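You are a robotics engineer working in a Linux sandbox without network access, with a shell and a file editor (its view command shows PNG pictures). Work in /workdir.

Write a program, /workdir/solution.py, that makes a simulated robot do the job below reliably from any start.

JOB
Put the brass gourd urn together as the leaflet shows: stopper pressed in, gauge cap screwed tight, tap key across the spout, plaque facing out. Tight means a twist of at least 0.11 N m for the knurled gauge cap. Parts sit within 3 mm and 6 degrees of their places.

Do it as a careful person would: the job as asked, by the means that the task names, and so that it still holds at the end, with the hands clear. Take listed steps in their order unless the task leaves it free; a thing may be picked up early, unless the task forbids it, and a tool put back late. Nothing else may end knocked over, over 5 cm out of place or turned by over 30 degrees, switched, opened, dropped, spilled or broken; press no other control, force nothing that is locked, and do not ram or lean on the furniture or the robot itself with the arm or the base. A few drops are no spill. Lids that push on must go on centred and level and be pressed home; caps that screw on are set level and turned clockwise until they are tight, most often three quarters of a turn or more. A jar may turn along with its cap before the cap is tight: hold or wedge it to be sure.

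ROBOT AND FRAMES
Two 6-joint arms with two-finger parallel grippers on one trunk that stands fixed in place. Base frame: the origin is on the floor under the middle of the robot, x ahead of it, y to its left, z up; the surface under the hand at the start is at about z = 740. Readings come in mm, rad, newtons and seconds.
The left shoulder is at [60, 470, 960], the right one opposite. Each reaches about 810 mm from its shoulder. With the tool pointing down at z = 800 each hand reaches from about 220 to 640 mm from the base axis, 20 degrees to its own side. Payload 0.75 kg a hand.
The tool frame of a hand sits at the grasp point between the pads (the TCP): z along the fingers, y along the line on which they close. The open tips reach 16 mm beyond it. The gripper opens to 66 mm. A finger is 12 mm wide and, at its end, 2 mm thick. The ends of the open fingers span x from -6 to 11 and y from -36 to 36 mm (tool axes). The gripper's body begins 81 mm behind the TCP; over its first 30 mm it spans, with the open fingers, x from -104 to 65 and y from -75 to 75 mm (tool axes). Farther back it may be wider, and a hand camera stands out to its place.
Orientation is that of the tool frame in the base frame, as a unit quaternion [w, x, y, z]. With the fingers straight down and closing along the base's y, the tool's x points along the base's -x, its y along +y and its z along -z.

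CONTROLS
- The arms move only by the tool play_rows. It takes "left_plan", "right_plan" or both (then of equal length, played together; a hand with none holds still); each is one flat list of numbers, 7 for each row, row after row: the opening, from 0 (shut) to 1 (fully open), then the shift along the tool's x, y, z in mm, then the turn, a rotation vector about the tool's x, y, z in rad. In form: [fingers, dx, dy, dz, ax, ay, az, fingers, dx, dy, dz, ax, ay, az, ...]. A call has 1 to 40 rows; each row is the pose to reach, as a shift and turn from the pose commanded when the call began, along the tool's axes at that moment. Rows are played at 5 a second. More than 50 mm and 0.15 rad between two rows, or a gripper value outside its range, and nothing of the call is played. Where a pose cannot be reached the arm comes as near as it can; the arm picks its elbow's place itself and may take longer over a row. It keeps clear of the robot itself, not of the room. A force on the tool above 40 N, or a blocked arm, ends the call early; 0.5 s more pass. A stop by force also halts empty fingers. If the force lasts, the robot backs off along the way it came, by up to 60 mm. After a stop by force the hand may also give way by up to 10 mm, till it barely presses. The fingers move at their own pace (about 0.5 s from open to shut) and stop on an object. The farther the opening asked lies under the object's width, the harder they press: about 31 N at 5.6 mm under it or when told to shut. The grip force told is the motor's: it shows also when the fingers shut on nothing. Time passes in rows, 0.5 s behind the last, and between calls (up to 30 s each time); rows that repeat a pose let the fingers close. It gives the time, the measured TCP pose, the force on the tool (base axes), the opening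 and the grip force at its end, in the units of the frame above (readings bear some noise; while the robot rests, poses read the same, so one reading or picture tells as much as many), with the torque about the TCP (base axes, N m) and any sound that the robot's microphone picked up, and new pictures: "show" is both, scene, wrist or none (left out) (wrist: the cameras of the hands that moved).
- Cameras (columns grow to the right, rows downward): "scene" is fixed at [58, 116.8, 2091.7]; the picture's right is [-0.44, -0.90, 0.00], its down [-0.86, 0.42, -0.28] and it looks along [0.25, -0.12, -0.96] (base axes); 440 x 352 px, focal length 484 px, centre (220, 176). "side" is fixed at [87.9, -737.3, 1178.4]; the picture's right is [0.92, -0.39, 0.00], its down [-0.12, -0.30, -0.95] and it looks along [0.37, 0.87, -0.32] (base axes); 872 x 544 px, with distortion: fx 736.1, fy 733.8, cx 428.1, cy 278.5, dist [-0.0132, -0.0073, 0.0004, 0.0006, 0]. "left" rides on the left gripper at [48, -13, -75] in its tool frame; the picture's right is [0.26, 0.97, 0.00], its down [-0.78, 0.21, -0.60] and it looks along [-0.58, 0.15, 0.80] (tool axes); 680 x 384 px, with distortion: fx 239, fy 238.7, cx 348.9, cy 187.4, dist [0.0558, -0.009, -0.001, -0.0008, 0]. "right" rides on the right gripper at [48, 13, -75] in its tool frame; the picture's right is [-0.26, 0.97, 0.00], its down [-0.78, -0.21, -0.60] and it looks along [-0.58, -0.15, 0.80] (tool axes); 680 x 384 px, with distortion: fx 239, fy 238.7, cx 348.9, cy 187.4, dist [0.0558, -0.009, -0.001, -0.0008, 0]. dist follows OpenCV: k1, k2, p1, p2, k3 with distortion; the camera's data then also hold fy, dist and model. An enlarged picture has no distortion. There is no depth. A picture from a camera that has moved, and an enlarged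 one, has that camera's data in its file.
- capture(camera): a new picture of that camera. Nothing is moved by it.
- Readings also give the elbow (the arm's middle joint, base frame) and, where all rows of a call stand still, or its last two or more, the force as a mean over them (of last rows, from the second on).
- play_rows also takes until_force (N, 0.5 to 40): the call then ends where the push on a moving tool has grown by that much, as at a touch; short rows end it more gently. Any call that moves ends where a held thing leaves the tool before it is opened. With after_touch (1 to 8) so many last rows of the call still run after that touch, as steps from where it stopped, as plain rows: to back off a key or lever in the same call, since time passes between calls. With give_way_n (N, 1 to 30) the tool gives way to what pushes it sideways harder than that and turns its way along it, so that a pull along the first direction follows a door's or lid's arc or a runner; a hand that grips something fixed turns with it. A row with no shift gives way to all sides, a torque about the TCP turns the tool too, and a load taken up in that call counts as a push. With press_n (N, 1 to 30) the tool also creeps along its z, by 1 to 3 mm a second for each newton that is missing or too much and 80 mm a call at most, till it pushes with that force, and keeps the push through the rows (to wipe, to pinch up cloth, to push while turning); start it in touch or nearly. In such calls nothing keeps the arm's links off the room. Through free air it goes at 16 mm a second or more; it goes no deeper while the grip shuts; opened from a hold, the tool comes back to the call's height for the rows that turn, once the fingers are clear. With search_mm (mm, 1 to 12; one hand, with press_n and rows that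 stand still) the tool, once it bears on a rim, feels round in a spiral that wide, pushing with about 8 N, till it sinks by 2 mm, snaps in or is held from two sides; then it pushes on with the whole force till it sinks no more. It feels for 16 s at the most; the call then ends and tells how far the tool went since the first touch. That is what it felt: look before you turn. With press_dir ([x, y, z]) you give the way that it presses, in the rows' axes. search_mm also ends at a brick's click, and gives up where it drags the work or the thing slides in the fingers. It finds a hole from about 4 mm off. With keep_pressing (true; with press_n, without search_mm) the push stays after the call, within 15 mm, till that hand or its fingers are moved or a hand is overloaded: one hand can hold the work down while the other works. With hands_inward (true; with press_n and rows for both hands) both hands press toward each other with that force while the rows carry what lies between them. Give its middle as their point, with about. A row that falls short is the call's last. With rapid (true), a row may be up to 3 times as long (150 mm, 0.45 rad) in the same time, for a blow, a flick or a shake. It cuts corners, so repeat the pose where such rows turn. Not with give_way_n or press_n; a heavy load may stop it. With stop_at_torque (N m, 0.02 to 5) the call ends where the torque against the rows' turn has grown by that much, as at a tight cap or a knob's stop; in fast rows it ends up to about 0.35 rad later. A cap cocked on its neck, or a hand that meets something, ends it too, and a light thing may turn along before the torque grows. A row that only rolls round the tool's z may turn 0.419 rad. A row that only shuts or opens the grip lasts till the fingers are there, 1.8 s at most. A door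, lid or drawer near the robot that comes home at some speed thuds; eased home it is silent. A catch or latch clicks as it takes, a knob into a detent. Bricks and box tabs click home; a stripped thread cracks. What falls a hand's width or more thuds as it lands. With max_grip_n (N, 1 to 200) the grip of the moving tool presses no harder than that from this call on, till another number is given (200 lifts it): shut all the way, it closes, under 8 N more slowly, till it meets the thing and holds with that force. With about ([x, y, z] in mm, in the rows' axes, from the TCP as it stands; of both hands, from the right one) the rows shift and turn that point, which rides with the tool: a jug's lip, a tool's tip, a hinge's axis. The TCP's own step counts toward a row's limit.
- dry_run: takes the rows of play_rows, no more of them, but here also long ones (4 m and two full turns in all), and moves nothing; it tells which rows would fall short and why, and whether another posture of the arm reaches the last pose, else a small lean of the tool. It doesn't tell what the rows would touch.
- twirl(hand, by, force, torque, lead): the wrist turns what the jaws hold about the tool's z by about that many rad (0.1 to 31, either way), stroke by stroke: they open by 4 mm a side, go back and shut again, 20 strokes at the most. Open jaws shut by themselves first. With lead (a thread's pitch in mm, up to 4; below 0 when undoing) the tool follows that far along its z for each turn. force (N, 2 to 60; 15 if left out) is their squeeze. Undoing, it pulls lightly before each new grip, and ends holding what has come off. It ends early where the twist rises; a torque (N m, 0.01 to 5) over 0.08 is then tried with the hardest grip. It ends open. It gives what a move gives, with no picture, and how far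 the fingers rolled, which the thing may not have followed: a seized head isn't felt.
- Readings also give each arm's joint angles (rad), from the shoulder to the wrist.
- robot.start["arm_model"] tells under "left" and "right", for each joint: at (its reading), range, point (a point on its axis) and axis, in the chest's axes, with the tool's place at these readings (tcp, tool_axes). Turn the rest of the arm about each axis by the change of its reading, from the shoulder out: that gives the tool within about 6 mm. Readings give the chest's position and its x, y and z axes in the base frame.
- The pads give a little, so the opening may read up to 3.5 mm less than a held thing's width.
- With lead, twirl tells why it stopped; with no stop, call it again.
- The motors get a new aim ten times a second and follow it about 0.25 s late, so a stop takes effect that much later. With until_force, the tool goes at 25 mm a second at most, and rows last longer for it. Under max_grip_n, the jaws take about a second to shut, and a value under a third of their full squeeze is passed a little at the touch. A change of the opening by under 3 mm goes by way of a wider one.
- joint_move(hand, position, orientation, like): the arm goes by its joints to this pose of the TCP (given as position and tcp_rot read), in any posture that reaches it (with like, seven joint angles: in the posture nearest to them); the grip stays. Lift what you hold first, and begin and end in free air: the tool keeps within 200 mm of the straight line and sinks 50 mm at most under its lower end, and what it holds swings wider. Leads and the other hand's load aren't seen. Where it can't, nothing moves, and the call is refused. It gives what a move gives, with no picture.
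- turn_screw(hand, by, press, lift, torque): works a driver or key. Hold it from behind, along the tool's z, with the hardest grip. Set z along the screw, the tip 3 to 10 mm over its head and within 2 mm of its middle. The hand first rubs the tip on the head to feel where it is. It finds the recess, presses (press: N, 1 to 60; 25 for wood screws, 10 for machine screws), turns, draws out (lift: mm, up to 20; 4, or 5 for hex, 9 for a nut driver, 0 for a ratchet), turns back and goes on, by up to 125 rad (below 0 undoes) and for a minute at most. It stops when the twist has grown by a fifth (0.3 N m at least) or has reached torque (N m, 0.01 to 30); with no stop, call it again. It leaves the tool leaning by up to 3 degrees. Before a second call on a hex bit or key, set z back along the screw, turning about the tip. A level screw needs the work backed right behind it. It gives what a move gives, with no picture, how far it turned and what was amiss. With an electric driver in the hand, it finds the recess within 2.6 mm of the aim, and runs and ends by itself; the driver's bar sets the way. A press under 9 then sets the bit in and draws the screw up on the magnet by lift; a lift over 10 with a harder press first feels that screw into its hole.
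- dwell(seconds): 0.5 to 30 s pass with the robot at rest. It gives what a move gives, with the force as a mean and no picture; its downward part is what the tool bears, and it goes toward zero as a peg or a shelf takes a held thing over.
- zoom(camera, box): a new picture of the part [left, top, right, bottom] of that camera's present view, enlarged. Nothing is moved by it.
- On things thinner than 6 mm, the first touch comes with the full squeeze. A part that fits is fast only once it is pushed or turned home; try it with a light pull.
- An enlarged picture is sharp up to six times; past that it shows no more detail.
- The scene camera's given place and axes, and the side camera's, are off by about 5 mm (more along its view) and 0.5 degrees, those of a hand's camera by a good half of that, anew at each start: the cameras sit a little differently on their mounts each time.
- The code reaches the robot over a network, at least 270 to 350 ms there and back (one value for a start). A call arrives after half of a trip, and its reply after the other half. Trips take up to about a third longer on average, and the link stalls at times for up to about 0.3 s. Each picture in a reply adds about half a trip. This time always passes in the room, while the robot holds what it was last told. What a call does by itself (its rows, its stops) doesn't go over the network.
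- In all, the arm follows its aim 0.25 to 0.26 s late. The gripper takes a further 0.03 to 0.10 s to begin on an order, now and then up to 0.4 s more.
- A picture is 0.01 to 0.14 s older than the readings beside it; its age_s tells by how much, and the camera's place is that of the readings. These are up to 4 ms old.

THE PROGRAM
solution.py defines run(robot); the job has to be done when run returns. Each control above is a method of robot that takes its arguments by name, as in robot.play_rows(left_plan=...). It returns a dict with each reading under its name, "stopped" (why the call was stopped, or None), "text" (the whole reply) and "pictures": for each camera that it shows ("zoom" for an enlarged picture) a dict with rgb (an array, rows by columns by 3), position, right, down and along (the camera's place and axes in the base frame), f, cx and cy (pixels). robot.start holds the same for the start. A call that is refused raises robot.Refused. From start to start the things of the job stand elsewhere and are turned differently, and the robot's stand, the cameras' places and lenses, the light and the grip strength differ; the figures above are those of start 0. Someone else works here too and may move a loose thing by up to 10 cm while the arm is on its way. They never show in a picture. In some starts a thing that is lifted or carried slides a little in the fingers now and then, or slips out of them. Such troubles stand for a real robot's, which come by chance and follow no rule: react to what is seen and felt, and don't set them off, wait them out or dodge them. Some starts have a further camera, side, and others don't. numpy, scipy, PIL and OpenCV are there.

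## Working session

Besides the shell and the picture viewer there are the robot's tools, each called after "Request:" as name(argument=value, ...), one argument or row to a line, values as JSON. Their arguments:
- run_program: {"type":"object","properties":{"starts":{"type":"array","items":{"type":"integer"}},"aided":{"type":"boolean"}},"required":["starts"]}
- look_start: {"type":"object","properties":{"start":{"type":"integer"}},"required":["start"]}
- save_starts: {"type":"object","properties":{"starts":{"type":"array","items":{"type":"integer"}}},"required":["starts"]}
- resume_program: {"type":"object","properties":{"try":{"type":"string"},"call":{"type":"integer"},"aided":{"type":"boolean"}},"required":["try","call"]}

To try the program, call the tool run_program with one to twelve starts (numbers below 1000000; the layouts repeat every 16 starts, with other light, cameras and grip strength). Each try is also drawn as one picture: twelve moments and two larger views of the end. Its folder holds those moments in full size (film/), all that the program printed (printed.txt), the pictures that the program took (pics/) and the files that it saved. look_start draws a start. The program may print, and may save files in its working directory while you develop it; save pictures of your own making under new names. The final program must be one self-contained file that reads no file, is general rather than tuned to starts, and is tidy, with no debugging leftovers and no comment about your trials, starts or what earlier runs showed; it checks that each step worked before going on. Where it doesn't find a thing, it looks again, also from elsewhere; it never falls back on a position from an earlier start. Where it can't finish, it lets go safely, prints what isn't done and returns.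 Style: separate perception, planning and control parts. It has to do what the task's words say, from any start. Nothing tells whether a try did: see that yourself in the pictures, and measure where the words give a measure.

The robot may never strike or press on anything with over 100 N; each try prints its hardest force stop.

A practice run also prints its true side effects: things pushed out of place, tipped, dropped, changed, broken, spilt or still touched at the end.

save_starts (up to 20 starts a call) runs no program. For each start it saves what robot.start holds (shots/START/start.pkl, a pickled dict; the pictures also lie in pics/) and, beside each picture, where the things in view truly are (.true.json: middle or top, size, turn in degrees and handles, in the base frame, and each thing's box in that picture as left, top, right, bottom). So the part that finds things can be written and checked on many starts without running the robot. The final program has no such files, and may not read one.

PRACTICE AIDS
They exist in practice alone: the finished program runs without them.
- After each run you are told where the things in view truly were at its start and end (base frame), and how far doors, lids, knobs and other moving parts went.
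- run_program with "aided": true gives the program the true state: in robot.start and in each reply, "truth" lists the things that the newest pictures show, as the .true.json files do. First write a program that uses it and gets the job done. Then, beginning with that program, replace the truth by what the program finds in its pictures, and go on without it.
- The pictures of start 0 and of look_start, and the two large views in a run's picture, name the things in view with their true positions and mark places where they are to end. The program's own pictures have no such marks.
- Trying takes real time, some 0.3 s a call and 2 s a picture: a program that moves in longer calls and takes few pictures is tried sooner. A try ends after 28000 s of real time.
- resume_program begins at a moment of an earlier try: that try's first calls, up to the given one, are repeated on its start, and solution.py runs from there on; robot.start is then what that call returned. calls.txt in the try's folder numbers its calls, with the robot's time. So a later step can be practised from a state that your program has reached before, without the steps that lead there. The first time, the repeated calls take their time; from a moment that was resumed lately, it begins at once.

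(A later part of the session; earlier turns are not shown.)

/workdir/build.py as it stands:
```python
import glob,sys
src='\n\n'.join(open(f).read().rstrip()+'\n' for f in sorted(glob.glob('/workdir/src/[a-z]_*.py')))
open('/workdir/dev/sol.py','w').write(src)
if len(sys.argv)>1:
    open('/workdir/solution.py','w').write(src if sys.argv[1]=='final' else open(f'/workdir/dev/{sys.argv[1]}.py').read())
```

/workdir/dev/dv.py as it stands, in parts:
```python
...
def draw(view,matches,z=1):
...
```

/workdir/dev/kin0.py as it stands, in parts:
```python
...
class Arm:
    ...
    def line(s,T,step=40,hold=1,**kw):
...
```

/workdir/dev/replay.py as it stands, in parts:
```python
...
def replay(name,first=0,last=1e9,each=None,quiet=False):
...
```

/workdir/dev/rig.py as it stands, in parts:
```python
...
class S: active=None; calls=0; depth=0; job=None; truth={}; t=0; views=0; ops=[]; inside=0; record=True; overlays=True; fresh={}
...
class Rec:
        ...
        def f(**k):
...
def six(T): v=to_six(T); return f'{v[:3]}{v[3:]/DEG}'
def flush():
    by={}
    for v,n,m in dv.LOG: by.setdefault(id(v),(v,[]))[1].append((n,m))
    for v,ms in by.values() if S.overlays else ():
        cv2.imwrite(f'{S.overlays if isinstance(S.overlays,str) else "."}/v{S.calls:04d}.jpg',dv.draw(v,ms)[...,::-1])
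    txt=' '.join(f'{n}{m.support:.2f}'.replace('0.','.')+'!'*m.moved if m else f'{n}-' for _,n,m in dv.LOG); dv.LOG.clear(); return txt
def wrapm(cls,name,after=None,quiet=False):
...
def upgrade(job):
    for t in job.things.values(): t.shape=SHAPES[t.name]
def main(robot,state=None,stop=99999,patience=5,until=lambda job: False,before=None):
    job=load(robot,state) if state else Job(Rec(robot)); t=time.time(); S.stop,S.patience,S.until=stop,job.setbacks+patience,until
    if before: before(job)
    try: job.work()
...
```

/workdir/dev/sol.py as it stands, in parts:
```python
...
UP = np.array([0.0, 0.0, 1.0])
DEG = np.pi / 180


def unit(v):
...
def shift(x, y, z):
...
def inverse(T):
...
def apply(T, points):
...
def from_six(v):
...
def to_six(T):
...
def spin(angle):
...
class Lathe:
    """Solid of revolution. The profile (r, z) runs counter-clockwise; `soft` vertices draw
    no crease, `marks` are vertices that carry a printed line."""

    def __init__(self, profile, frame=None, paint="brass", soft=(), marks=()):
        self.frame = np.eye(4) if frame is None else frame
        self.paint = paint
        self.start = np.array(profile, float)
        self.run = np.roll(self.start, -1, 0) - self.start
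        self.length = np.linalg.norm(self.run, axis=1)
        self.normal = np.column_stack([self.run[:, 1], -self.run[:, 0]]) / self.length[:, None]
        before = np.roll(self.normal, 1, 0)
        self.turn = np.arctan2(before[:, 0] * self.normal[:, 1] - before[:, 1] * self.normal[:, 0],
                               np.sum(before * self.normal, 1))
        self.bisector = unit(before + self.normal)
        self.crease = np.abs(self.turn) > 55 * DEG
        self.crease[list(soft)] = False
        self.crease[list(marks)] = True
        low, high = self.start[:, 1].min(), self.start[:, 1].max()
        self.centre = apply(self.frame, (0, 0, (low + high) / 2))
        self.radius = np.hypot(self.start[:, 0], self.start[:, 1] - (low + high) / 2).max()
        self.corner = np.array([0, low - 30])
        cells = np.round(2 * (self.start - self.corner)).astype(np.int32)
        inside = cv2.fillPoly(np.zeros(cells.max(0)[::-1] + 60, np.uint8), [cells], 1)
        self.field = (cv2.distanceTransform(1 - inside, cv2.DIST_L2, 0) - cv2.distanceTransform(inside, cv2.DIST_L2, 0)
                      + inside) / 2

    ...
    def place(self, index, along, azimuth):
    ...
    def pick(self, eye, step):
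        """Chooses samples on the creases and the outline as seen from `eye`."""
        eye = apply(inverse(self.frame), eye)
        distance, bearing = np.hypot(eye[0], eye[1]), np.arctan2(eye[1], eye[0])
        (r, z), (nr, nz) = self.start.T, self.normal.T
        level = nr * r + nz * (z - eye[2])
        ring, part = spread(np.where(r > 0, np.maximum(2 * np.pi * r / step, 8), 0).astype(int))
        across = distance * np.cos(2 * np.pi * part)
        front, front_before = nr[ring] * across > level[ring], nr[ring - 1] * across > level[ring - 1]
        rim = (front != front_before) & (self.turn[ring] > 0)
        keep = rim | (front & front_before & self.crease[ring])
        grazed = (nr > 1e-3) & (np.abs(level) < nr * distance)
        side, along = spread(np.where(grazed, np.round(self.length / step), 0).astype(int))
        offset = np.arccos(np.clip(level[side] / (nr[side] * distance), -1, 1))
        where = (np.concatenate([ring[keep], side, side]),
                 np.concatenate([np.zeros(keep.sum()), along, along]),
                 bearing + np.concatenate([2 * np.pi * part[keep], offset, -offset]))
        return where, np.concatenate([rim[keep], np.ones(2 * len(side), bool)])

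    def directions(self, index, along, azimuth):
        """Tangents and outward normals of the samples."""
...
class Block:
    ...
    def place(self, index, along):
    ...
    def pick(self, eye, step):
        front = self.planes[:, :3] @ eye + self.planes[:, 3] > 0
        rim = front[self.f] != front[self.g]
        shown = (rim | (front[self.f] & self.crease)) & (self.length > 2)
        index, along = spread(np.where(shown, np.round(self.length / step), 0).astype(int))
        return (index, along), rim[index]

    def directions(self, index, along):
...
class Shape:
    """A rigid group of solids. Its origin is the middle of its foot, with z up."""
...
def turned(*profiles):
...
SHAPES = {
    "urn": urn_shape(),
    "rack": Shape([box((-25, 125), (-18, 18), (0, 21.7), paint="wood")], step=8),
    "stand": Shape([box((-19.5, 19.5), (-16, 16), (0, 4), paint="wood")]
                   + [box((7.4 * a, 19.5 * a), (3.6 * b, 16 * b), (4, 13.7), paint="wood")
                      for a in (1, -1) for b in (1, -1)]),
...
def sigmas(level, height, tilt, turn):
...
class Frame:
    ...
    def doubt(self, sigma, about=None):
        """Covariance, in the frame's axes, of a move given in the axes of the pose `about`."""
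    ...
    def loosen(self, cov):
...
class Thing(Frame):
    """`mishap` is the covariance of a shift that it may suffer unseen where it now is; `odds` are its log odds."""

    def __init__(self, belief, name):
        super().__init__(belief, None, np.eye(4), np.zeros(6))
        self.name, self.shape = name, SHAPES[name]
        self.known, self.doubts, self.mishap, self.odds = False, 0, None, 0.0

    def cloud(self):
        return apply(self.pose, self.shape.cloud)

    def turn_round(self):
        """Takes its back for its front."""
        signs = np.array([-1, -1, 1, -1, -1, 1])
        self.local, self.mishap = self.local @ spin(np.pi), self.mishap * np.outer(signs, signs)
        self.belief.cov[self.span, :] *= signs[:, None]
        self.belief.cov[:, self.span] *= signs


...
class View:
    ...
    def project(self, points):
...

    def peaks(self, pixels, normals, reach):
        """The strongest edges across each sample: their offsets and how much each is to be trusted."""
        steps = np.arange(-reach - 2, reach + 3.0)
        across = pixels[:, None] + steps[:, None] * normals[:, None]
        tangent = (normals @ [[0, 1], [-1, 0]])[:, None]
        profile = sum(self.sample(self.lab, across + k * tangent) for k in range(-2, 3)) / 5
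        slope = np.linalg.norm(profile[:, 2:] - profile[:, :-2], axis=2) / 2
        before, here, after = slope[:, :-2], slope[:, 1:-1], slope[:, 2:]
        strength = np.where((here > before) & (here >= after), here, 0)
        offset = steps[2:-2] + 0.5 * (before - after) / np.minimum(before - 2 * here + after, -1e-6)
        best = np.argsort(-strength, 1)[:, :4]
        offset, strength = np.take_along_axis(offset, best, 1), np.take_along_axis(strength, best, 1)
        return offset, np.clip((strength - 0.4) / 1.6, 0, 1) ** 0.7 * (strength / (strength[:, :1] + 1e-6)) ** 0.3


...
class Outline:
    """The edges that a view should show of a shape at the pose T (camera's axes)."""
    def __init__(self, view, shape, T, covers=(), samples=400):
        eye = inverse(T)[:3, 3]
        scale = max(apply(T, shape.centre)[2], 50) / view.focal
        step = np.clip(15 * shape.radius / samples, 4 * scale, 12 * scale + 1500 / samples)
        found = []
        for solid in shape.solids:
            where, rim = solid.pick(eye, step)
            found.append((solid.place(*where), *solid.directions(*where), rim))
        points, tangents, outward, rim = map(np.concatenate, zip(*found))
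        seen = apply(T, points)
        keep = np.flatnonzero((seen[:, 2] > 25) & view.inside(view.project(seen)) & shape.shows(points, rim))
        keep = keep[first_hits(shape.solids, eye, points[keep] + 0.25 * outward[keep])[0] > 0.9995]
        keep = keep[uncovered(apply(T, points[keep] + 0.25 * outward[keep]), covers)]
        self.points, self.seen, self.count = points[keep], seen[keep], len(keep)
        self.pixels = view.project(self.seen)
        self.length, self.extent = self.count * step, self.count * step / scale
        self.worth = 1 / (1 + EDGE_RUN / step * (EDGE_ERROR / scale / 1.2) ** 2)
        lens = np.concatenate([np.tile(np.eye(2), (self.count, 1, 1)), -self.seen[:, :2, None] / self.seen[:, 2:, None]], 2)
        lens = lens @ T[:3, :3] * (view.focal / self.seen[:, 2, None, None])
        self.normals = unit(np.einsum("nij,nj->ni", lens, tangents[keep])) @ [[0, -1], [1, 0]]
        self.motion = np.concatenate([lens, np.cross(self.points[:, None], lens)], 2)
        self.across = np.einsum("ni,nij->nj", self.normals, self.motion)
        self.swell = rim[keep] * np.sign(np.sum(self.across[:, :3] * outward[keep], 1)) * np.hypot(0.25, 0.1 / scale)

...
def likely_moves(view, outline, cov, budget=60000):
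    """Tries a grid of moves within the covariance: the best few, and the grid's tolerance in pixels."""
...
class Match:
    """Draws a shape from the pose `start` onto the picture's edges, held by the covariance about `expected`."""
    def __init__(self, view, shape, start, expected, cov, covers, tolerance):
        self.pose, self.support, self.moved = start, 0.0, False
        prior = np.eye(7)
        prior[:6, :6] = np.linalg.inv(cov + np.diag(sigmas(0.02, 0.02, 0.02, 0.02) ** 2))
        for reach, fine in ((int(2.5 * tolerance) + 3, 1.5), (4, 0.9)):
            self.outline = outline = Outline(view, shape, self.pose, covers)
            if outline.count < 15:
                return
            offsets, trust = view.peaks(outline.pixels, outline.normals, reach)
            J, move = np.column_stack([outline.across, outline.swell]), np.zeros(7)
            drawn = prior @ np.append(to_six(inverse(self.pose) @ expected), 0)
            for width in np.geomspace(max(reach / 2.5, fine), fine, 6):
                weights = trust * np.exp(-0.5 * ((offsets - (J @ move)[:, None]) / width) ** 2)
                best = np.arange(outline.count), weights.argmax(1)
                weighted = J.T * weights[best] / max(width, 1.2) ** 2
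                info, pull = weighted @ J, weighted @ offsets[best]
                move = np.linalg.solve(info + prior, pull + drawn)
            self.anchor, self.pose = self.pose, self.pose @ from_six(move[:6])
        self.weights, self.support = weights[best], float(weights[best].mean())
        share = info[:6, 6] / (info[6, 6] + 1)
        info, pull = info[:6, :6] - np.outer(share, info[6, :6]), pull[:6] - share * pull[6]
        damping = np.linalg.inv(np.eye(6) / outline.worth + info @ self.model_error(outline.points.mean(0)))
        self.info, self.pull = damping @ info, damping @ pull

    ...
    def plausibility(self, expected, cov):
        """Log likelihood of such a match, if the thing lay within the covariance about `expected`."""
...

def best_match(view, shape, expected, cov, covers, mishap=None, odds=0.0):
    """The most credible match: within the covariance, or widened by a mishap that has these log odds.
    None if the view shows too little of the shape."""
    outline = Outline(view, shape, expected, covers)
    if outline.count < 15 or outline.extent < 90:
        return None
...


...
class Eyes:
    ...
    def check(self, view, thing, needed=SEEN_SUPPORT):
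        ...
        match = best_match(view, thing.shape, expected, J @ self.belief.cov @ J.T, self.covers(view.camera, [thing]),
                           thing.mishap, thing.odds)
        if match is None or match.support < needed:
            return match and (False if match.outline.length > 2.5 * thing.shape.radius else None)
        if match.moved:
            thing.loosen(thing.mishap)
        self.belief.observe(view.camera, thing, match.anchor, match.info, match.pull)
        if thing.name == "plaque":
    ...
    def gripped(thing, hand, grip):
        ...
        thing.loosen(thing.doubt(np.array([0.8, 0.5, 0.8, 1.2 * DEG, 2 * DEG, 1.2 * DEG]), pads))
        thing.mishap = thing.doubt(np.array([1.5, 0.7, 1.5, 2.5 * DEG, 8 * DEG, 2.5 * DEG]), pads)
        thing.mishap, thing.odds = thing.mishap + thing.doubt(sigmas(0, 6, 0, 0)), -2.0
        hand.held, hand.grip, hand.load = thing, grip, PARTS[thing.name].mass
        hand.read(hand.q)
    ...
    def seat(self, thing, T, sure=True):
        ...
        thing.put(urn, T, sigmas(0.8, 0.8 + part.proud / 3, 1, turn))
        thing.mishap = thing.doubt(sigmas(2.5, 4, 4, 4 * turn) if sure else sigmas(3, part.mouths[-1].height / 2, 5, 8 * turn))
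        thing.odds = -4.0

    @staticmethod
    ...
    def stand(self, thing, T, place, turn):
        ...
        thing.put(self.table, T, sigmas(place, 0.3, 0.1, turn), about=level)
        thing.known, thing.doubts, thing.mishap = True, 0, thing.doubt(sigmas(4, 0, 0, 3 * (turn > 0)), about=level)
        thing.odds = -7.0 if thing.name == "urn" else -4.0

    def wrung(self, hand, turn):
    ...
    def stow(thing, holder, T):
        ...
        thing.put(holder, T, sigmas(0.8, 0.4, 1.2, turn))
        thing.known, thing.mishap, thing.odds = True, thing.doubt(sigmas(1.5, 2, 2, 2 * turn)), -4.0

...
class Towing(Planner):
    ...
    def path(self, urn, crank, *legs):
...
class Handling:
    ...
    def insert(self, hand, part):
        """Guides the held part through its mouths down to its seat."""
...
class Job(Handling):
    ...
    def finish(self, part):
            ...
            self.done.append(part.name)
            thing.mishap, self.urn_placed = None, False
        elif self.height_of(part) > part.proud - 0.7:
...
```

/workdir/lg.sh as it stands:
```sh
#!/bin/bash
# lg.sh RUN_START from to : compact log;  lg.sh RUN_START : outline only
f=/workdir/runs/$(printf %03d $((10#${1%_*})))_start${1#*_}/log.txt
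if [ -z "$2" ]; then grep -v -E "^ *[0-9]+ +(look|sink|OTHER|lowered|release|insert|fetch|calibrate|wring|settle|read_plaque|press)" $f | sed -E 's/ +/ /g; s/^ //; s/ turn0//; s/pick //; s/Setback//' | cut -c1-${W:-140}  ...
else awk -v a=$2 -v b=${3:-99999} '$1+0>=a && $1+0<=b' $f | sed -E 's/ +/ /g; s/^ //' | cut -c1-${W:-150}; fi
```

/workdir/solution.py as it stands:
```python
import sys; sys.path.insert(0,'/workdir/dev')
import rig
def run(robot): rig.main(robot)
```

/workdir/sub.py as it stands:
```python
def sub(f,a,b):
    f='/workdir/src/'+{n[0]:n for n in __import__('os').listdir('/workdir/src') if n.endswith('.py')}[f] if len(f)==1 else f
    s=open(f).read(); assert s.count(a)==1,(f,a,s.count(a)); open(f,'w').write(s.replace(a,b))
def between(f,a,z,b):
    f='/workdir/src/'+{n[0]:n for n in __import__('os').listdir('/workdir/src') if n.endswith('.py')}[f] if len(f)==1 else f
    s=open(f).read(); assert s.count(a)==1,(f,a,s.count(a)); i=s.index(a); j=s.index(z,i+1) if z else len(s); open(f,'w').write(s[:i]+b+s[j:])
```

```bash
cd /workdir && python - <<'E'
from sub import *
between('b','    "tube": turned(','    "plaque": Shape(','''    "tube": turned(([(0, 0), (5, 0), (6, 1)] + [(6, z + rim) for z in range(25, 66, 10) for rim in (-0.35, 0.35)]
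                    + [(6, 89), (5, 90), (0, 90)], "pale", dict(marks=(1, 14, *range(3, 13))))),
''')
E
python build.py t_run; python dev/replay.py 40_20 389 432 2>&1 | cut -c1-150; ./lg.sh 40_28 | tail -32
```

```text
 394 look rack.93 tube.72 dH3.2
 395 OTHER urn.61 rack.93 tube.68 dH1.0
 397 look rack.98 tube.72 dH0.3
 399 look rack.97 tube.71 dH0.2
 403 look rack.99 tube.79 dH0.2 in[3 0 2] t28/1
 404 OTHER urn.71 rack.92 tube- dH0.1 in[3 0 2] t28/1
 406 look urn.73 rack1.00 dome.43 tube.50 dH0.9 seat[2.6 -1. 87.5][0 -1] in[3 0 2] t28/0 e[-1.5 0.7 2.3]
 407 OTHER urn.58 dome.87 tube- dH1.5 seat[2.6 -1. 87.5][0 -1] in[3 0 2] t28/0 e[-1.5 0.8 2.3]
 409 look urn.65 rack.99 dome.61 tube.52 dH0.2 seat[0.1 -0.4 71.7][0 -1] in[4 0 2] t28/0 e[-1. 1.5 2.6]
 410 OTHER urn.60 dome.74 tube- dH0.1 seat[0.1 -0.4 71.7][0 -1] in[4 0 2] t28/0 e[-1. 1.5 2.6]
 413 look urn.70 rack1.00 dome.51 tube.49 dH0.5 seat[-0.1 -0.3 61.8][0 -1] in[4 0 2] t28/0 e[-0.8 1.1 1.6]
 417 look urn.75 rack1.00 dome.62 tube.47 dH0.2 seat[0.7 0.8 38.4][0 -1] in[4 0 2] t28/0 e[-0.9 0.8 2.2]
 422 look urn.70 rack1.00 tube.51 dH0.4 seat[-0.1 0.6 14.9][0 -1] in[4 0 2] t28/0 e[-1.3 0.9 1.7]
 425 look urn.67 rack1.00 tube.52 dH0.1 seat[0.8 -0.5 4.7][0 -1] in[4 0 2] t28/0 e[-0.6 1.6 1.6]
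 429 look urn.71 rack1.00 tube.69! dH0.3 seat[0.5 -1.2 0.3][-1 0] in[4 0 4] t30/1 e[-1.6 1.1 0.1]
 430 OTHER urn.63 rack.90 dome.80 tube- key.85 dH0.5 seat[0.5 -1.2 0.2][-1 0] in[4 0 4] t30/1 e[-1.6 1.1 0.1]
 431 look urn.68 rack.99 tube.73 dH0.2 seat[0.5 -1.6 0.1][-1 0] in[4 0 4] t30/1 e[-1.7 1.3 0.]
4 survey|26 stem left q1.00 tilt28|90 DONE stem seat[0. 1.3 0.4][0 0] e[0.6 -0.5 0.9]|90 basket left q1.00 tilt28|93 plaque turned round|149 DONE basket seat[0.7 1.2 0.5][0 0] e[0.6 1.3 1.]|149 disc left q0.92 tilt28|159 pinched disc 19.4|190 DONE disc seat[1.5 1.5 0.7][0 0] e[0.9 0.6 1.2]|190 dome right q0.99 tilt28|205 set_aside right|224 dome left q0.39 tilt58|284 DONE dome seat[1. -0.4 0.8][0 -1] e[-0.5 -1.2 0.8]|284 stopper left q0.85 tilt38|311 EXTRA {'heard': 'snap'}|319 DONE stopper seat[0.6 -0.9 1.4][0 0] e[-0.5 -0.4 0.7]|319 key left q1.00 tilt28|353 DONE key seat[0.4 0.1 0.1][0 0 1] e[0.1 -1. 0.3]|353 tube right q0.88 tilt38|360 !! ('the tube is not where it should be')|360 free_hands|362 survey|377 above leaflet.82 urn.75 rack.95 stand.69 cap.93 tube.83! plaque.87|377 tube right q0.75 tilt49|421 !! ('the tube is not where it should be')|421 free_hands|426 survey|441 above leaflet.81 urn.75 rack.95 stand.70 cap.93 plaque.87|458 !! ('the tube is not where it should be')|458 free_hands|461 survey|476 above leaflet.78 urn.74 rack.95 stand.70 cap.94 plaque.88|476 inspect tube|489 tube right q0.81 tilt49|536 DONE tube seat[0.2 1. -0.1][-1 0] e[0.9 -0.9 -0.2]|536 cap right q0.72 tilt45|552 STOPPED stopped in row 17 (right hand): the held thing left the tool; the commanded pose is now the measured one|552 !! Stopped('stopped in row 17 (right hand): the held thing left the tool; the commanded pose is now the measured one')|552 free_hands|555 survey|570 find cap False [485.4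 -0.8 740.] -42 0.70 0.89 0.43 0.00|570 find cap False [485.4 -0.8 740.] -42 0.06 0.43 0.45 0.08|570 above leaflet.81 urn.75 rack.95 stand.70 plaque.89 cap.43 cap.00 cap- cap.06 cap- cap.43 cap.45 cap.08|570 search|572 find cap False [485.4 -0.8 740.] -42 0.48 0.31 0.23|576 find cap False [485.4 -0.8 740.] -42 0.23 0.49 0.44 0.43|580 find cap True [494.5 36.4 740.] 0 0.49 0.44 0.43 0.33 0.60|580 cap right q0.38 tilt38|586 !! ('the cap is not where it should be')|586 dev stop|586 end sim 901.1 real 1467 setbacks 5 left ['cap', 'plaque']
```

```bash
cd /workdir && python /tmp/t1.py | grep -v '^  dz -[36]' && python /tmp/t2.py
```

```text
403 n 219 tol 1.3 sig [3.1 1.9 0.9 1.2 2.  1.2]
   [-0.8  0.6 -0.8  0.4  0.2 -0. ] -> [-0.7  0.4 -0.9][ 0.2 -0.1 -0. ] 0.79 -8.4
   [-4.5  0.5  1.1  0.2  3.3  0. ] -> [-2.5  0.3  0.2][ 0.2  1.1 -0. ] 0.66 -7.0
   [-3.7  0.7 -1.1  0.5  1.8  0. ] -> [-1.5  0.4 -1.2][0.2 0.9 0. ] 0.75 -8.1
403 n 219 tol 3.0 sig [12.3  4.7  6.3  3.1  8.1  2.8]
   [-0.2  1.  -1.9  0.6  0.  -0. ] -> [-0.7  0.4 -0.9][ 0.2 -0.1 -0. ] 0.79 -12.4
   [-0.3  0.8  8.9  0.4  0.5 -0. ] -> [-0.3  0.3  9.1][ 0.2 -0.5 -0. ] 0.64 -12.3
   [  0.1   0.2 -10.8   0.2  -0.4  -0. ] -> [ -0.7   0.4 -10. ][ 0.2 -0.3 -0. ] 0.61 -12.5
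  dz -2 [-0.7  0.4 -0.9][ 0.2 -0.1 -0. ] 0.79 -12.4
  dz -4 [-0.7  0.4 -0.9][ 0.2 -0.1 -0. ] 0.78 -12.4
  dz -5 [ 0.3  0.4 -2.3][ 0.2 -0.4 -0. ] 0.65 -11.5
406 n 224 tol 1.3 sig [0.4 0.2 0.5 0.2 0.4 1.2]
   [-0.5  0.5 -0.3  0.1  0.1 -0. ] -> [-0.8  0.6 -0.2][0.5 0.1 0. ] 0.5 -10.3
406 n 224 tol 2.6 sig [11.9  4.3  6.2  2.8  7.9  2.8]
   [ 0.4  0.8 -2.1  0.5 -0.3 -0. ] -> [-0.2  0.8 -1.9][0.7 0.  0. ] 0.6 -11.7
   [ -1.1   1.2 -11.6   0.8   0.4  -0. ] -> [ -2.4   1.1 -10.9][0.8 1.3 0.1] 0.52 -12.4
   [-2.6  0.4 10.   0.2  2.   0. ] -> [-1.1  0.7  7.8][0.7 2.  0.1] 0.45 -11.7
  dz -2 [-0.2  0.8 -1.9][0.7 0.  0. ] 0.6 -11.8
  dz -4 [-1.2  0.9 -0.7][ 0.7 -0.5 -0. ] 0.6 -12.1
  dz -5 [-0.7  1.  -1. ][ 0.8 -0.6 -0. ] 0.58 -11.9
413 n 215 tol 1.3 sig [0.3 0.1 0.4 0.1 0.3 1.2]
   [ 1.1  0.1 -2.  -0.1 -0.1 -0. ] -> [-0.3  0.2 -0. ][ 0.1 -0.1 -0. ] 0.49 -3.4
413 n 215 tol 2.3 sig [11.9  4.3  6.2  2.8  7.9  2.8]
   [ 0.4  0.8 -1.8  0.5 -0.3 -0. ] -> [ 0.   0.3 -2.6][0.1 0.9 0. ] 0.62 -11.7
   [ -2.6   0.4 -10.    0.3   1.4   0. ] -> [ -2.7   0.4 -11. ][0.3 2.3 0.1] 0.53 -12.2
   [-1.6  0.1 10.5  0.   1.3  0. ] -> [-1.6  0.2  9.4][0.1 1.5 0. ] 0.48 -12.0
  dz -2 [-1.   0.3 -1.7][ 0.2  0.6 -0. ] 0.62 -11.4
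  dz -4 [-1.   0.3 -1.7][ 0.2  0.6 -0. ] 0.62 -11.3
  dz -5 [-1.   0.3 -1.7][ 0.2  0.7 -0. ] 0.61 -11.3
```

View /tmp/m.png

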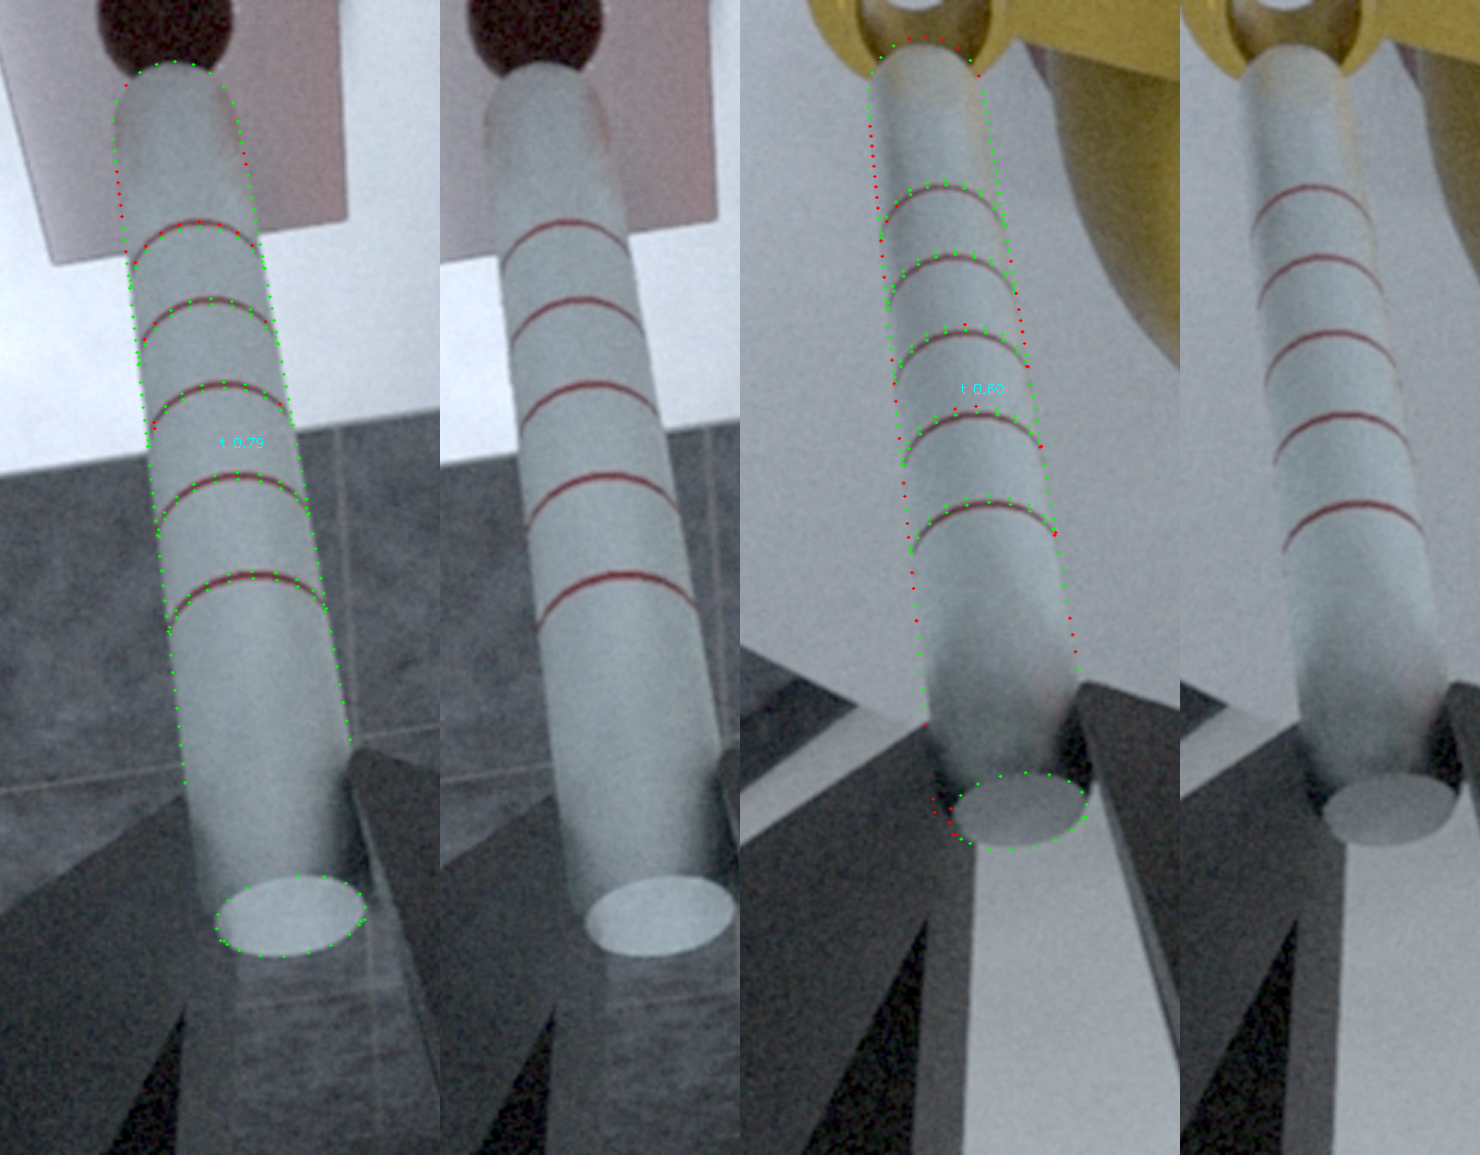

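```bash
cd /workdir && cp -r src /tmp/src_040 && python - <<'E'
from sub import *
between('b','    "tube": turned(','    "plaque": Shape(','''    "tube": turned(([(0, 0), (5, 0), (6, 1)] + [(6, z) for z in range(25, 66, 10)] + [(6, 89), (5, 90), (0, 90)],
                    "pale", dict(marks=(1, 9), lines=range(3, 8)))),
''')
sub('a','''    """Solid of revolution. The profile (r, z) runs counter-clockwise; `soft` vertices draw
    no crease, `marks` are vertices that carry a printed line."""

    def __init__(self, profile, frame=None, paint="brass", soft=(), marks=()):''','''    """Solid of revolution. The profile (r, z) runs counter-clockwise; `soft` vertices show no crease,
    `marks` show one however flat they are, and `lines` carry a thin printed line."""

    def __init__(self, profile, frame=None, paint="brass", soft=(), marks=(), lines=()):''')
sub('a','''        self.crease[list(marks)] = True
''','''        self.crease[[*marks, *lines]] = True
        self.kind = np.where(np.isin(np.arange(len(profile)), lines), LINE, CREASE)
''')
sub('a','''        return where, np.concatenate([rim[keep], np.ones(2 * len(side), bool)])''','''        return where, np.concatenate([np.where(rim, RIM, self.kind[ring])[keep], np.full(2 * len(side), RIM)])''')
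sub('a','''        """Chooses samples on the creases and the outline as seen from `eye`."""''','''        """Chooses samples on the creases and the outline as seen from `eye`, and tells their kinds."""''')
sub('a','''        return (index, along), rim[index]''','''        return (index, along), np.where(rim, RIM, CREASE)[index]''')
sub('a','''DEG = np.pi / 180
''','''DEG = np.pi / 180
CREASE, RIM, LINE = range(3)        # kinds of edges
''')
sub('e','''            where, rim = solid.pick(eye, step)
            found.append((solid.place(*where), *solid.directions(*where), rim))
        points, tangents, outward, rim = map(np.concatenate, zip(*found))
        seen = apply(T, points)''','''            where, kinds = solid.pick(eye, step)
            found.append((solid.place(*where), *solid.directions(*where), kinds))
        points, tangents, outward, kinds = map(np.concatenate, zip(*found))
        seen, rim = apply(T, points), kinds == RIM''')
sub('e','''        self.pixels = view.project(self.seen)
''','''        self.pixels, self.lines = view.project(self.seen), kinds[keep] == LINE
''')
sub('e','''    def peaks(self, pixels, normals, reach):
        """The strongest edges across each sample: their offsets and how much each is to be trusted."""
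        steps = np.arange(-reach - 2, reach + 3.0)''','''    def peaks(self, pixels, normals, lines, reach):
        """The strongest edges, or dark lines, across each sample: their offsets and how much each is to be trusted."""
        steps = np.arange(-reach - 2, reach + 3.0)''')
sub('e','''        before, here, after = slope[:, :-2]''','''        light = profile @ np.array([1, -1, 0], np.float32)
        dip = cv2.GaussianBlur(light, (13, 1), 3, borderType=cv2.BORDER_REPLICATE) - light
        slope[lines] = dip[lines, 1:-1]
        before, here, after = slope[:, :-2]''')
sub('e','view.peaks(outline.pixels, outline.normals, reach)','view.peaks(outline.pixels, outline.normals, outline.lines, reach)')
sub('e','self.pose, self.support, self.moved = start, 0.0, False','self.pose, self.support, self.mishap = start, 0.0, 0 * cov')
between('e','def best_match(',None,'''def best_match(view, shape, expected, cov, covers, mishaps=()):
    """The most credible match: within the covariance, or widened by one of the mishaps, each given
    as a covariance and its log odds. None if the view shows too little of the shape."""
    outline = Outline(view, shape, expected, covers)
    if outline.count < 15 or outline.extent < 90:
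        return None
    cases, matches = [(0 * cov, 0.0), *mishaps], []
    for mishap, _ in cases:
        if all(match.support < 0.85 for match in matches):
            moves, tolerance = likely_moves(view, outline, cov + mishap)
            for move in moves if len(moves) else np.zeros((1, 6)):
                apart = [outline.across @ (move - to_six(inverse(expected) @ match.pose)) for match in matches]
                if all(np.sqrt(np.mean(gap ** 2)) > tolerance for gap in apart):
                    matches.append(Match(view, shape, expected @ from_six(move), expected, cov + mishap, covers, tolerance))
    weight = min(outline.length / 5, 120)
    rated = [(weight * match.support + match.plausibility(expected, cov + mishap) + odds, match, mishap)
             for match in matches if match.support > 0 for mishap, odds in cases]
    if not rated:
        return matches[0]
    _, best, best.mishap = max(rated, key=lambda entry: entry[0])
    return best
''')
sub('d','''    """`mishap` is the covariance of a shift that it may suffer unseen where it now is; `odds` are its log odds."""''','''    """`mishaps` are the shifts that it may suffer unseen where it now is, each as a covariance and its log odds."""''')
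sub('d','self.known, self.doubts, self.mishap, self.odds = False, 0, None, 0.0','self.known, self.doubts, self.mishaps = False, 0, []')
sub('d','''        self.local, self.mishap = self.local @ spin(np.pi), self.mishap * np.outer(signs, signs)
''','''        self.local = self.local @ spin(np.pi)
        self.mishaps = [(cov * np.outer(signs, signs), odds) for cov, odds in self.mishaps]
''')
sub('f','''                           thing.mishap, thing.odds)''','''                           thing.mishaps)''')
sub('f','''        if match.moved:
            thing.loosen(thing.mishap)
''','''        thing.loosen(match.mishap)
''')
sub('f','''        thing.mishap = thing.doubt(np.array([1.5, 0.7, 1.5, 2.5 * DEG, 8 * DEG, 2.5 * DEG]), pads)
        thing.mishap, thing.odds = thing.mishap + thing.doubt(sigmas(0, 6, 0, 0)), -2.0
''','''        slide = thing.doubt(sigmas(0.2, 4, 0.2, 0), shift(*pads[:3, 3]))
        swivel = thing.doubt(np.array([1.5, 0.7, 1.5, 2.5 * DEG, 8 * DEG, 2.5 * DEG]), pads)
        thing.mishaps = [(slide, -1.0), (2.5 * slide + swivel, -2.5)]
''')
sub('f','''        thing.mishap = thing.doubt(sigmas(2.5, 4, 4, 4 * turn) if sure else sigmas(3, part.mouths[-1].height / 2, 5, 8 * turn))
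        thing.odds = -4.0
''','''        amiss = sigmas(2.5, 4, 4, 4 * turn) if sure else sigmas(3, part.mouths[-1].height / 2, 5, 8 * turn)
        thing.mishaps = [(thing.doubt(amiss), -4.0)]
''')
sub('f','''        thing.known, thing.doubts, thing.mishap = True, 0, thing.doubt(sigmas(4, 0, 0, 3 * (turn > 0)), about=level)
        thing.odds = -7.0 if thing.name == "urn" else -4.0
''','''        thing.known, thing.doubts = True, 0
        thing.mishaps = [(thing.doubt(sigmas(4, 0, 0, 3 * (turn > 0)), about=level), -7.0 if thing.name == "urn" else -4.0)]
''')
sub('f','thing.known, thing.mishap, thing.odds = True, thing.doubt(sigmas(1.5, 2, 2, 2 * turn)), -4.0','thing.known, thing.mishaps = True, [(thing.doubt(sigmas(1.5, 2, 2, 2 * turn)), -4.0)]')
sub('j','thing.mishap, self.urn_placed = None, False','thing.mishaps, self.urn_placed = [], False')
sub('/workdir/dev/rig.py',"'!'*m.moved if m","'!'*int(m.mishap.any()) if m")
sub('/workdir/dev/rig.py',"    for t in job.things.values(): t.shape=SHAPES[t.name]\n","""    for t in job.things.values():
        t.shape=SHAPES[t.name]
        if not hasattr(t,'mishaps'): t.mishaps=[] if t.mishap is None else [(t.mishap,t.odds)]
""")
E
grep -n "paint" src/*.py | grep -v "paint=\|paint, " | head; python build.py t_run; python dev/replay.py 40_20 389 432 2>&1 | cut -c1-150;  python dev/replay.py 40_28 353 362 2>&1 | cut -c1-150;
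```

```text
src/a_geometry.py:127:        self.paint = paint
src/a_geometry.py:227:        self.paint = paint
src/a_geometry.py:241:        return Block(self.corners, T, self.paint)
src/a_geometry.py:285:    return Block(corners, frame, paint)
 394 look rack.93 tube.81 dH3.2
 395 OTHER urn.61 rack.93 tube.42 dH0.8
 397 look rack.97 tube.80 dH0.3
 399 look rack.97 tube.81 dH0.2
 403 look rack1.00 tube.86 dH0.3 in[3 0 2] t28/1
 404 OTHER urn.71 rack.92 tube- dH0.1 in[3 0 2] t28/1
 406 look urn.76 rack1.00 dome.43 tube.70! dH0.9 seat[2.2 -0.7 85.6][0 -1] in[4 0 4] t28/0 e[-1.1 0.6 0.4]
 407 OTHER urn.58 dome.88 tube- dH1.5 seat[2.2 -0.7 85.6][0 -1] in[4 0 4] t28/0 e[-1.1 0.7 0.4]
 409 look urn.68 rack1.00 dome.48 tube.70 dH0.4 seat[-0.2 -0. 69.6][0 -1] in[4 0 4] t28/0 e[-0.7 1.4 0.4]
 410 OTHER urn.59 dome.74 tube- dH0.1 seat[-0.2 -0. 69.6][0 -1] in[4 0 4] t28/0 e[-0.7 1.4 0.4]
 413 look urn.70 rack.99 dome.45 tube.71 dH0.3 seat[-0.5 0.2 59.8][0 -1] in[4 0 4] t28/0 e[-0.3 0.9 -0.4]
 417 look urn.76 rack1.00 dome.51 tube.71 dH0.2 seat[0.4 1.5 36.][0 -1] in[4 0 4] t28/0 e[-0.2 0.4 -0.2]
 422 look urn.70 rack1.00 dome.00 tube.75 dH0.4 seat[-0.5 1.2 12.8][0 -1] in[4 0 4] t28/0 e[-0.7 0.6 -0.3]
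 425 look urn.67 rack1.00 tube.76 dH0.1 seat[0.5 -0. 2.7][0 -1] in[4 0 4] t28/0 e[-0.1 1.3 -0.5]
 429 look urn.70 rack1.00 tube.31 dH0.4 seat[-2.7 0.7 -0.][1 -1] in[4 0 4] t28/0 e[0.2 1. -0.2]
 430 OTHER urn.63 rack.90 dome.62 tube- key.84 dH0.5 seat[-2.7 0.7 -0.][1 -1] in[4 0 4] t28/0 e[0.2 1. -0.2]
 431 look urn.70 rack.99 tube.40 dH0.1 seat[-2.7 0.4 0.][1 -1] in[4 0 4] t28/0 e[0.1 1.3 -0.1]
 358 look tube.19 dH0.0
 359 OTHER urn.58 rack.91 tube- dH0.4
 360 look Jaws.64 tube.23 dH0.2
```

```bash
cd /workdir && cat > /tmp/t1.py <<'E'
import sys; sys.path.insert(0,'/workdir/dev')
from replay import *
run,first,call,name=sys.argv[1],int(sys.argv[2]),int(sys.argv[3]),sys.argv[4]
cap=[]
_bm=dv._bm
def bm(view,shape,*a):
    if shape is SHAPES[name]: cap.append((S.calls,view,a))
    return _bm(view,shape,*a)
dv._bm=bm
replay(run,first,call+1,quiet=True)
ims=[]
for c,view,(expected,cov,covers,mishaps) in cap:
    if c!=call: continue
    shape=SHAPES[name]; o=Outline(view,shape,expected,covers); best=None
    for s in [cov]+[cov+m for m,_ in mishaps]:
        moves,tol=likely_moves(view,o,s)
        print(c,'n',o.count,'len',round(o.length),'tol',round(tol,1),'sig',np.sqrt(np.diag(s))*[1,1,1,57,57,57])
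        for m in moves:
            M=Match(view,shape,expected@from_six(m),expected,s,covers,tol); print('  ',m*[1,1,1,57,57,57],'->',six(inverse(expected)@M.pose),round(M.support,2),round(M.plausibility(expected,s),1))
            if best is None or M.support>best.support: best=M
    ims=[dv.draw(view,[('chosen',_bm(view,shape,expected,cov,covers,mishaps))]),dv.draw(view,[('best',best)])]
cv2.imwrite('/tmp/m.png',np.hstack(ims)[...,::-1])
E
python /tmp/t1.py 40_20 389 429 tube; ./lg.sh 40_20 422 432
```

```text
429 n 105 len 177 tol 1.3 sig [0.2 0.1 0.3 0.1 0.2 1.2]
   [0. 0. 0. 0. 0. 0.] -> [ 0.  -0.  -0.1][0.  0.1 0. ] 0.31 -0.3
429 n 105 len 177 tol 1.3 sig [0.4 0.4 4.  0.2 0.3 1.2]
   [-0.  -0.5  0.  -0.2  0.  -0. ] -> [-0.2 -0.7 -0. ][-0.3  0.2 -0. ] 0.39 -4.6
   [-0.  -1.1 -2.3 -0.4  0.  -0. ] -> [-1.3 -2.   0. ][-1.2  0.6 -0. ] 0.58 -16.9
429 n 105 len 177 tol 2.6 sig [11.9  4.3  6.5  2.8  7.9  2.8]
   [-0.8 -2.3 -0.3 -1.4  0.5  0. ] -> [-2.1 -2.3 -0.3][-1.5  1.9  0. ] 0.8 -11.1
   [ 1.8 -2.6 -5.4 -1.6 -1.3  0. ] -> [ 3.1 -2.4 -6.2][-1.5 -1.3  0. ] 0.47 -10.4
   [-13.1  -2.5   0.   -1.6   8.6   0.1] -> [-13.5  -2.4   1.1][-1.6  8.4  0.1] 0.41 -10.7
422 look urn.70 rack1.00 dome.00 tube.61 dH0.4 seat[-0.6 1.3 15.2][0 0] in[2 0 2] t28/-0 e[-0.3 0.2 2.1]
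424 sink 9:-0.5 6:-0.2 -1:-0.3
425 look urn.67 rack1.00 tube.66 dH0.1 seat[0.4 0.1 5.1][0 0] in[2 0 3] t28/-0 e[0.3 0.9 1.9]
428 sink 8:-0.4 4:0.9 4:1.1 4:1.5
429 look urn.70 rack1.00 tube.27 dH0.4 seat[-2.8 0.8 2.4][1 -1] in[2 0 3] t28/-0 e[0.6 0.6 2.2]
430 OTHER urn.62 rack.91 dome.62 tube- key.83 dH0.5 seat[-2.8 0.8 2.4][1 -1] in[2 0 3] t29/-0 e[0.6 0.7 2.2]
431 look urn.70 rack.99 tube.33 dH0.1 seat[-2.8 0.6 2.4][1 0] in[2 0 3] t29/-0 e[0.4 0.9 2.2]
431 !! Setback('the tube is not where it should be')
431 free_hands
```

View /tmp/m.png

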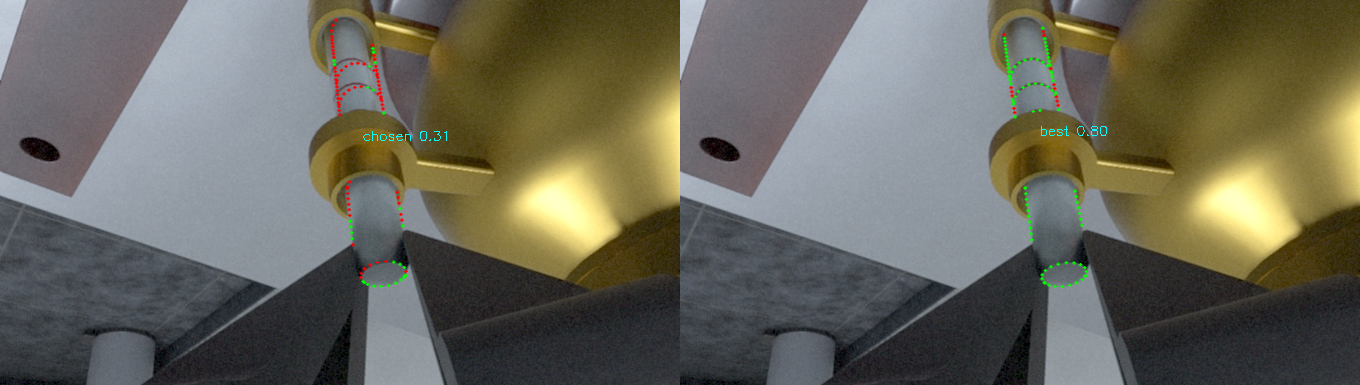

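```bash
cd /workdir && python - <<'E'
from sub import *
sub('e','''            for move in moves if len(moves) else np.zeros((1, 6)):
                apart = [outline.across @ (move - to_six(inverse(expected) @ match.pose)) for match in matches]
                if all(''','''            for rank, move in enumerate(moves if len(moves) else np.zeros((1, 6))):
                apart = [outline.across @ (move - to_six(inverse(expected) @ match.pose)) for match in matches]
                if rank == 0 or all(''')
E
python build.py t_run; python dev/replay.py 40_20 425 432 2>&1 | cut -c1-150; cat > /tmp/t4.py <<'E'
import sys; sys.path.insert(0,'/workdir/dev')
from replay import *
import replay as R
# start from an early checkpoint
g=glob.glob; R.glob=type('G',(),{'glob':staticmethod(lambda p:[f for f in g(p) if int(f.split('_')[-1][:-4])<=int(sys.argv[4])])})
S.overlays='/tmp/ov'
replay(sys.argv[1],int(sys.argv[2]),int(sys.argv[3]))
E
python /tmp/t4.py 40_28 353 460 5 2>&1 | cut -c1-150 | grep -v "OTHER.*tube-"
```

```text
 429 look urn.70 rack1.00 tube.80! dH0.4 seat[0.1 -0.4 -0.3][-1 0] in[4 0 5] t30/1 e[-1. 0.6 -0.5]
 430 OTHER urn.65 rack.91 dome.62 tube- key.84 dH0.5 seat[0.1 -0.4 -0.3][-1 0] in[4 0 5] t30/1 e[-1. 0.6 -0.5]
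 431 look urn.70 rack.99 tube.76 dH0.1 seat[0.1 -0.6 -0.5][-1 0] in[4 0 5] t30/1 e[-1. 0.7 -0.6]
 358 look tube.76! dH2.2
 360 look Jaws.68 tube.84 dH0.1
 377 above leaflet.83 urn.75! rack.95 stand.69 cap.93 tube.75! plaque.86
 379 look tube.82 dH4.9
 383 look tube.86 dH0.5
 387 look tube.87 dH0.8
 392 look tube.89 dH0.1 in[10 0 4] t50/-1
 395 look urn- dome.75 tube.93 dH1.3 seat[-1.5 -1.7 81.4][1 -1] in[10 0 4] t50/-1 e[2.4 0.1 -0.6]
 396 OTHER urn.71 dome.70! tube.92 stopper.73 dH1.5 seat[-1.1 -3.5 81.9][1 -1] in[10 0 3] t50/-1 e[0.6 -0.5 -0.1]
 400 look urn- dome.74 tube.93 dH0.4 seat[0.3 0.4 59.7][0 0] in[10 0 3] t50/-1 e[0.1 -0.9 -0.4]
 401 OTHER urn.72 dome.70 tube.91 stopper.72 dH0.5 seat[0.1 0.5 59.7][0 -1] in[10 0 3] t50/-1 e[0.1 -0.7 -0.3]
 404 look urn.77 dome.82 tube.90 dH0.2 seat[0.5 -0.2 48.3][0 -1] in[10 0 3] t50/-1 e[0.4 -1. -0.8]
 410 look urn.72 dome.81 tube.90 dH0.4 seat[-0.1 1.3 24.2][0 -1] in[10 0 3] t50/-1 e[0.8 -0.4 -0.9]
 415 look urn.78 tube.92 dH0.4 seat[0.4 0.7 -0.3][0 -1] in[10 0 3] t50/-1 e[0.2 -0.7 -0.3]
 419 look urn.77 tube.61 dH0.5 seat[-2.5 4.8 -0.4][1 -3] in[10 0 3] t50/-1 e[2.7 0.5 -0.4]
 421 look urn.73 dome.84 tube.65 dH0.1 seat[-2.5 4.6 -0.3][1 -3] in[10 0 3] t50/-1 e[2.5 0.6 -0.4]
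 441 above leaflet.82 urn.75 rack.96 stand.70 cap.93 plaque.87
 443 look urn- dome.74 tube.84! dH0.8 seat[-1.1 2.6 80.9][3 -2] in[10 0 3] t49/-3 e[0.5 -0.2 -1.2]
 444 OTHER urn.70 dome.66 tube.93 stopper.70 dH0.7 seat[-0.9 2.7 81.7][2 -2] in[11 0 3] t48/-3 e[-0. -0.4 -0.4]
 448 look urn- dome.72 tube.84 dH0.1 seat[1.1 0.4 66.6][0 0] in[11 0 3] t48/-3 e[0.1 -0.4 -0.5]
 449 OTHER urn.74 dome.67 tube.89 stopper.68 dH0.3 seat[1. 0.1 66.5][0 0] in[11 0 3] t48/-3 e[-0.1 -0.4 0.4]
 456 look urn- dome.71 tube.13 dH0.2 seat[1.7 -0.2 55.6][0 0] in[11 0 3] t48/-3 e[-0.3 -2.9 46.5]
 457 OTHER urn.73 dome.72 tube.18 dH0.3 seat[1.6 -0.3 55.6][0 0] in[11 0 3] t48/-3 e[-0.3 -2.9 46.6]
 458 look urn- dome.87 tube.19 stopper.83 dH0.6 seat[1.6 -0.7 55.7][0 0] in[10 0 3] t48/-3 e[-0.8 -2.8 46.6]
```

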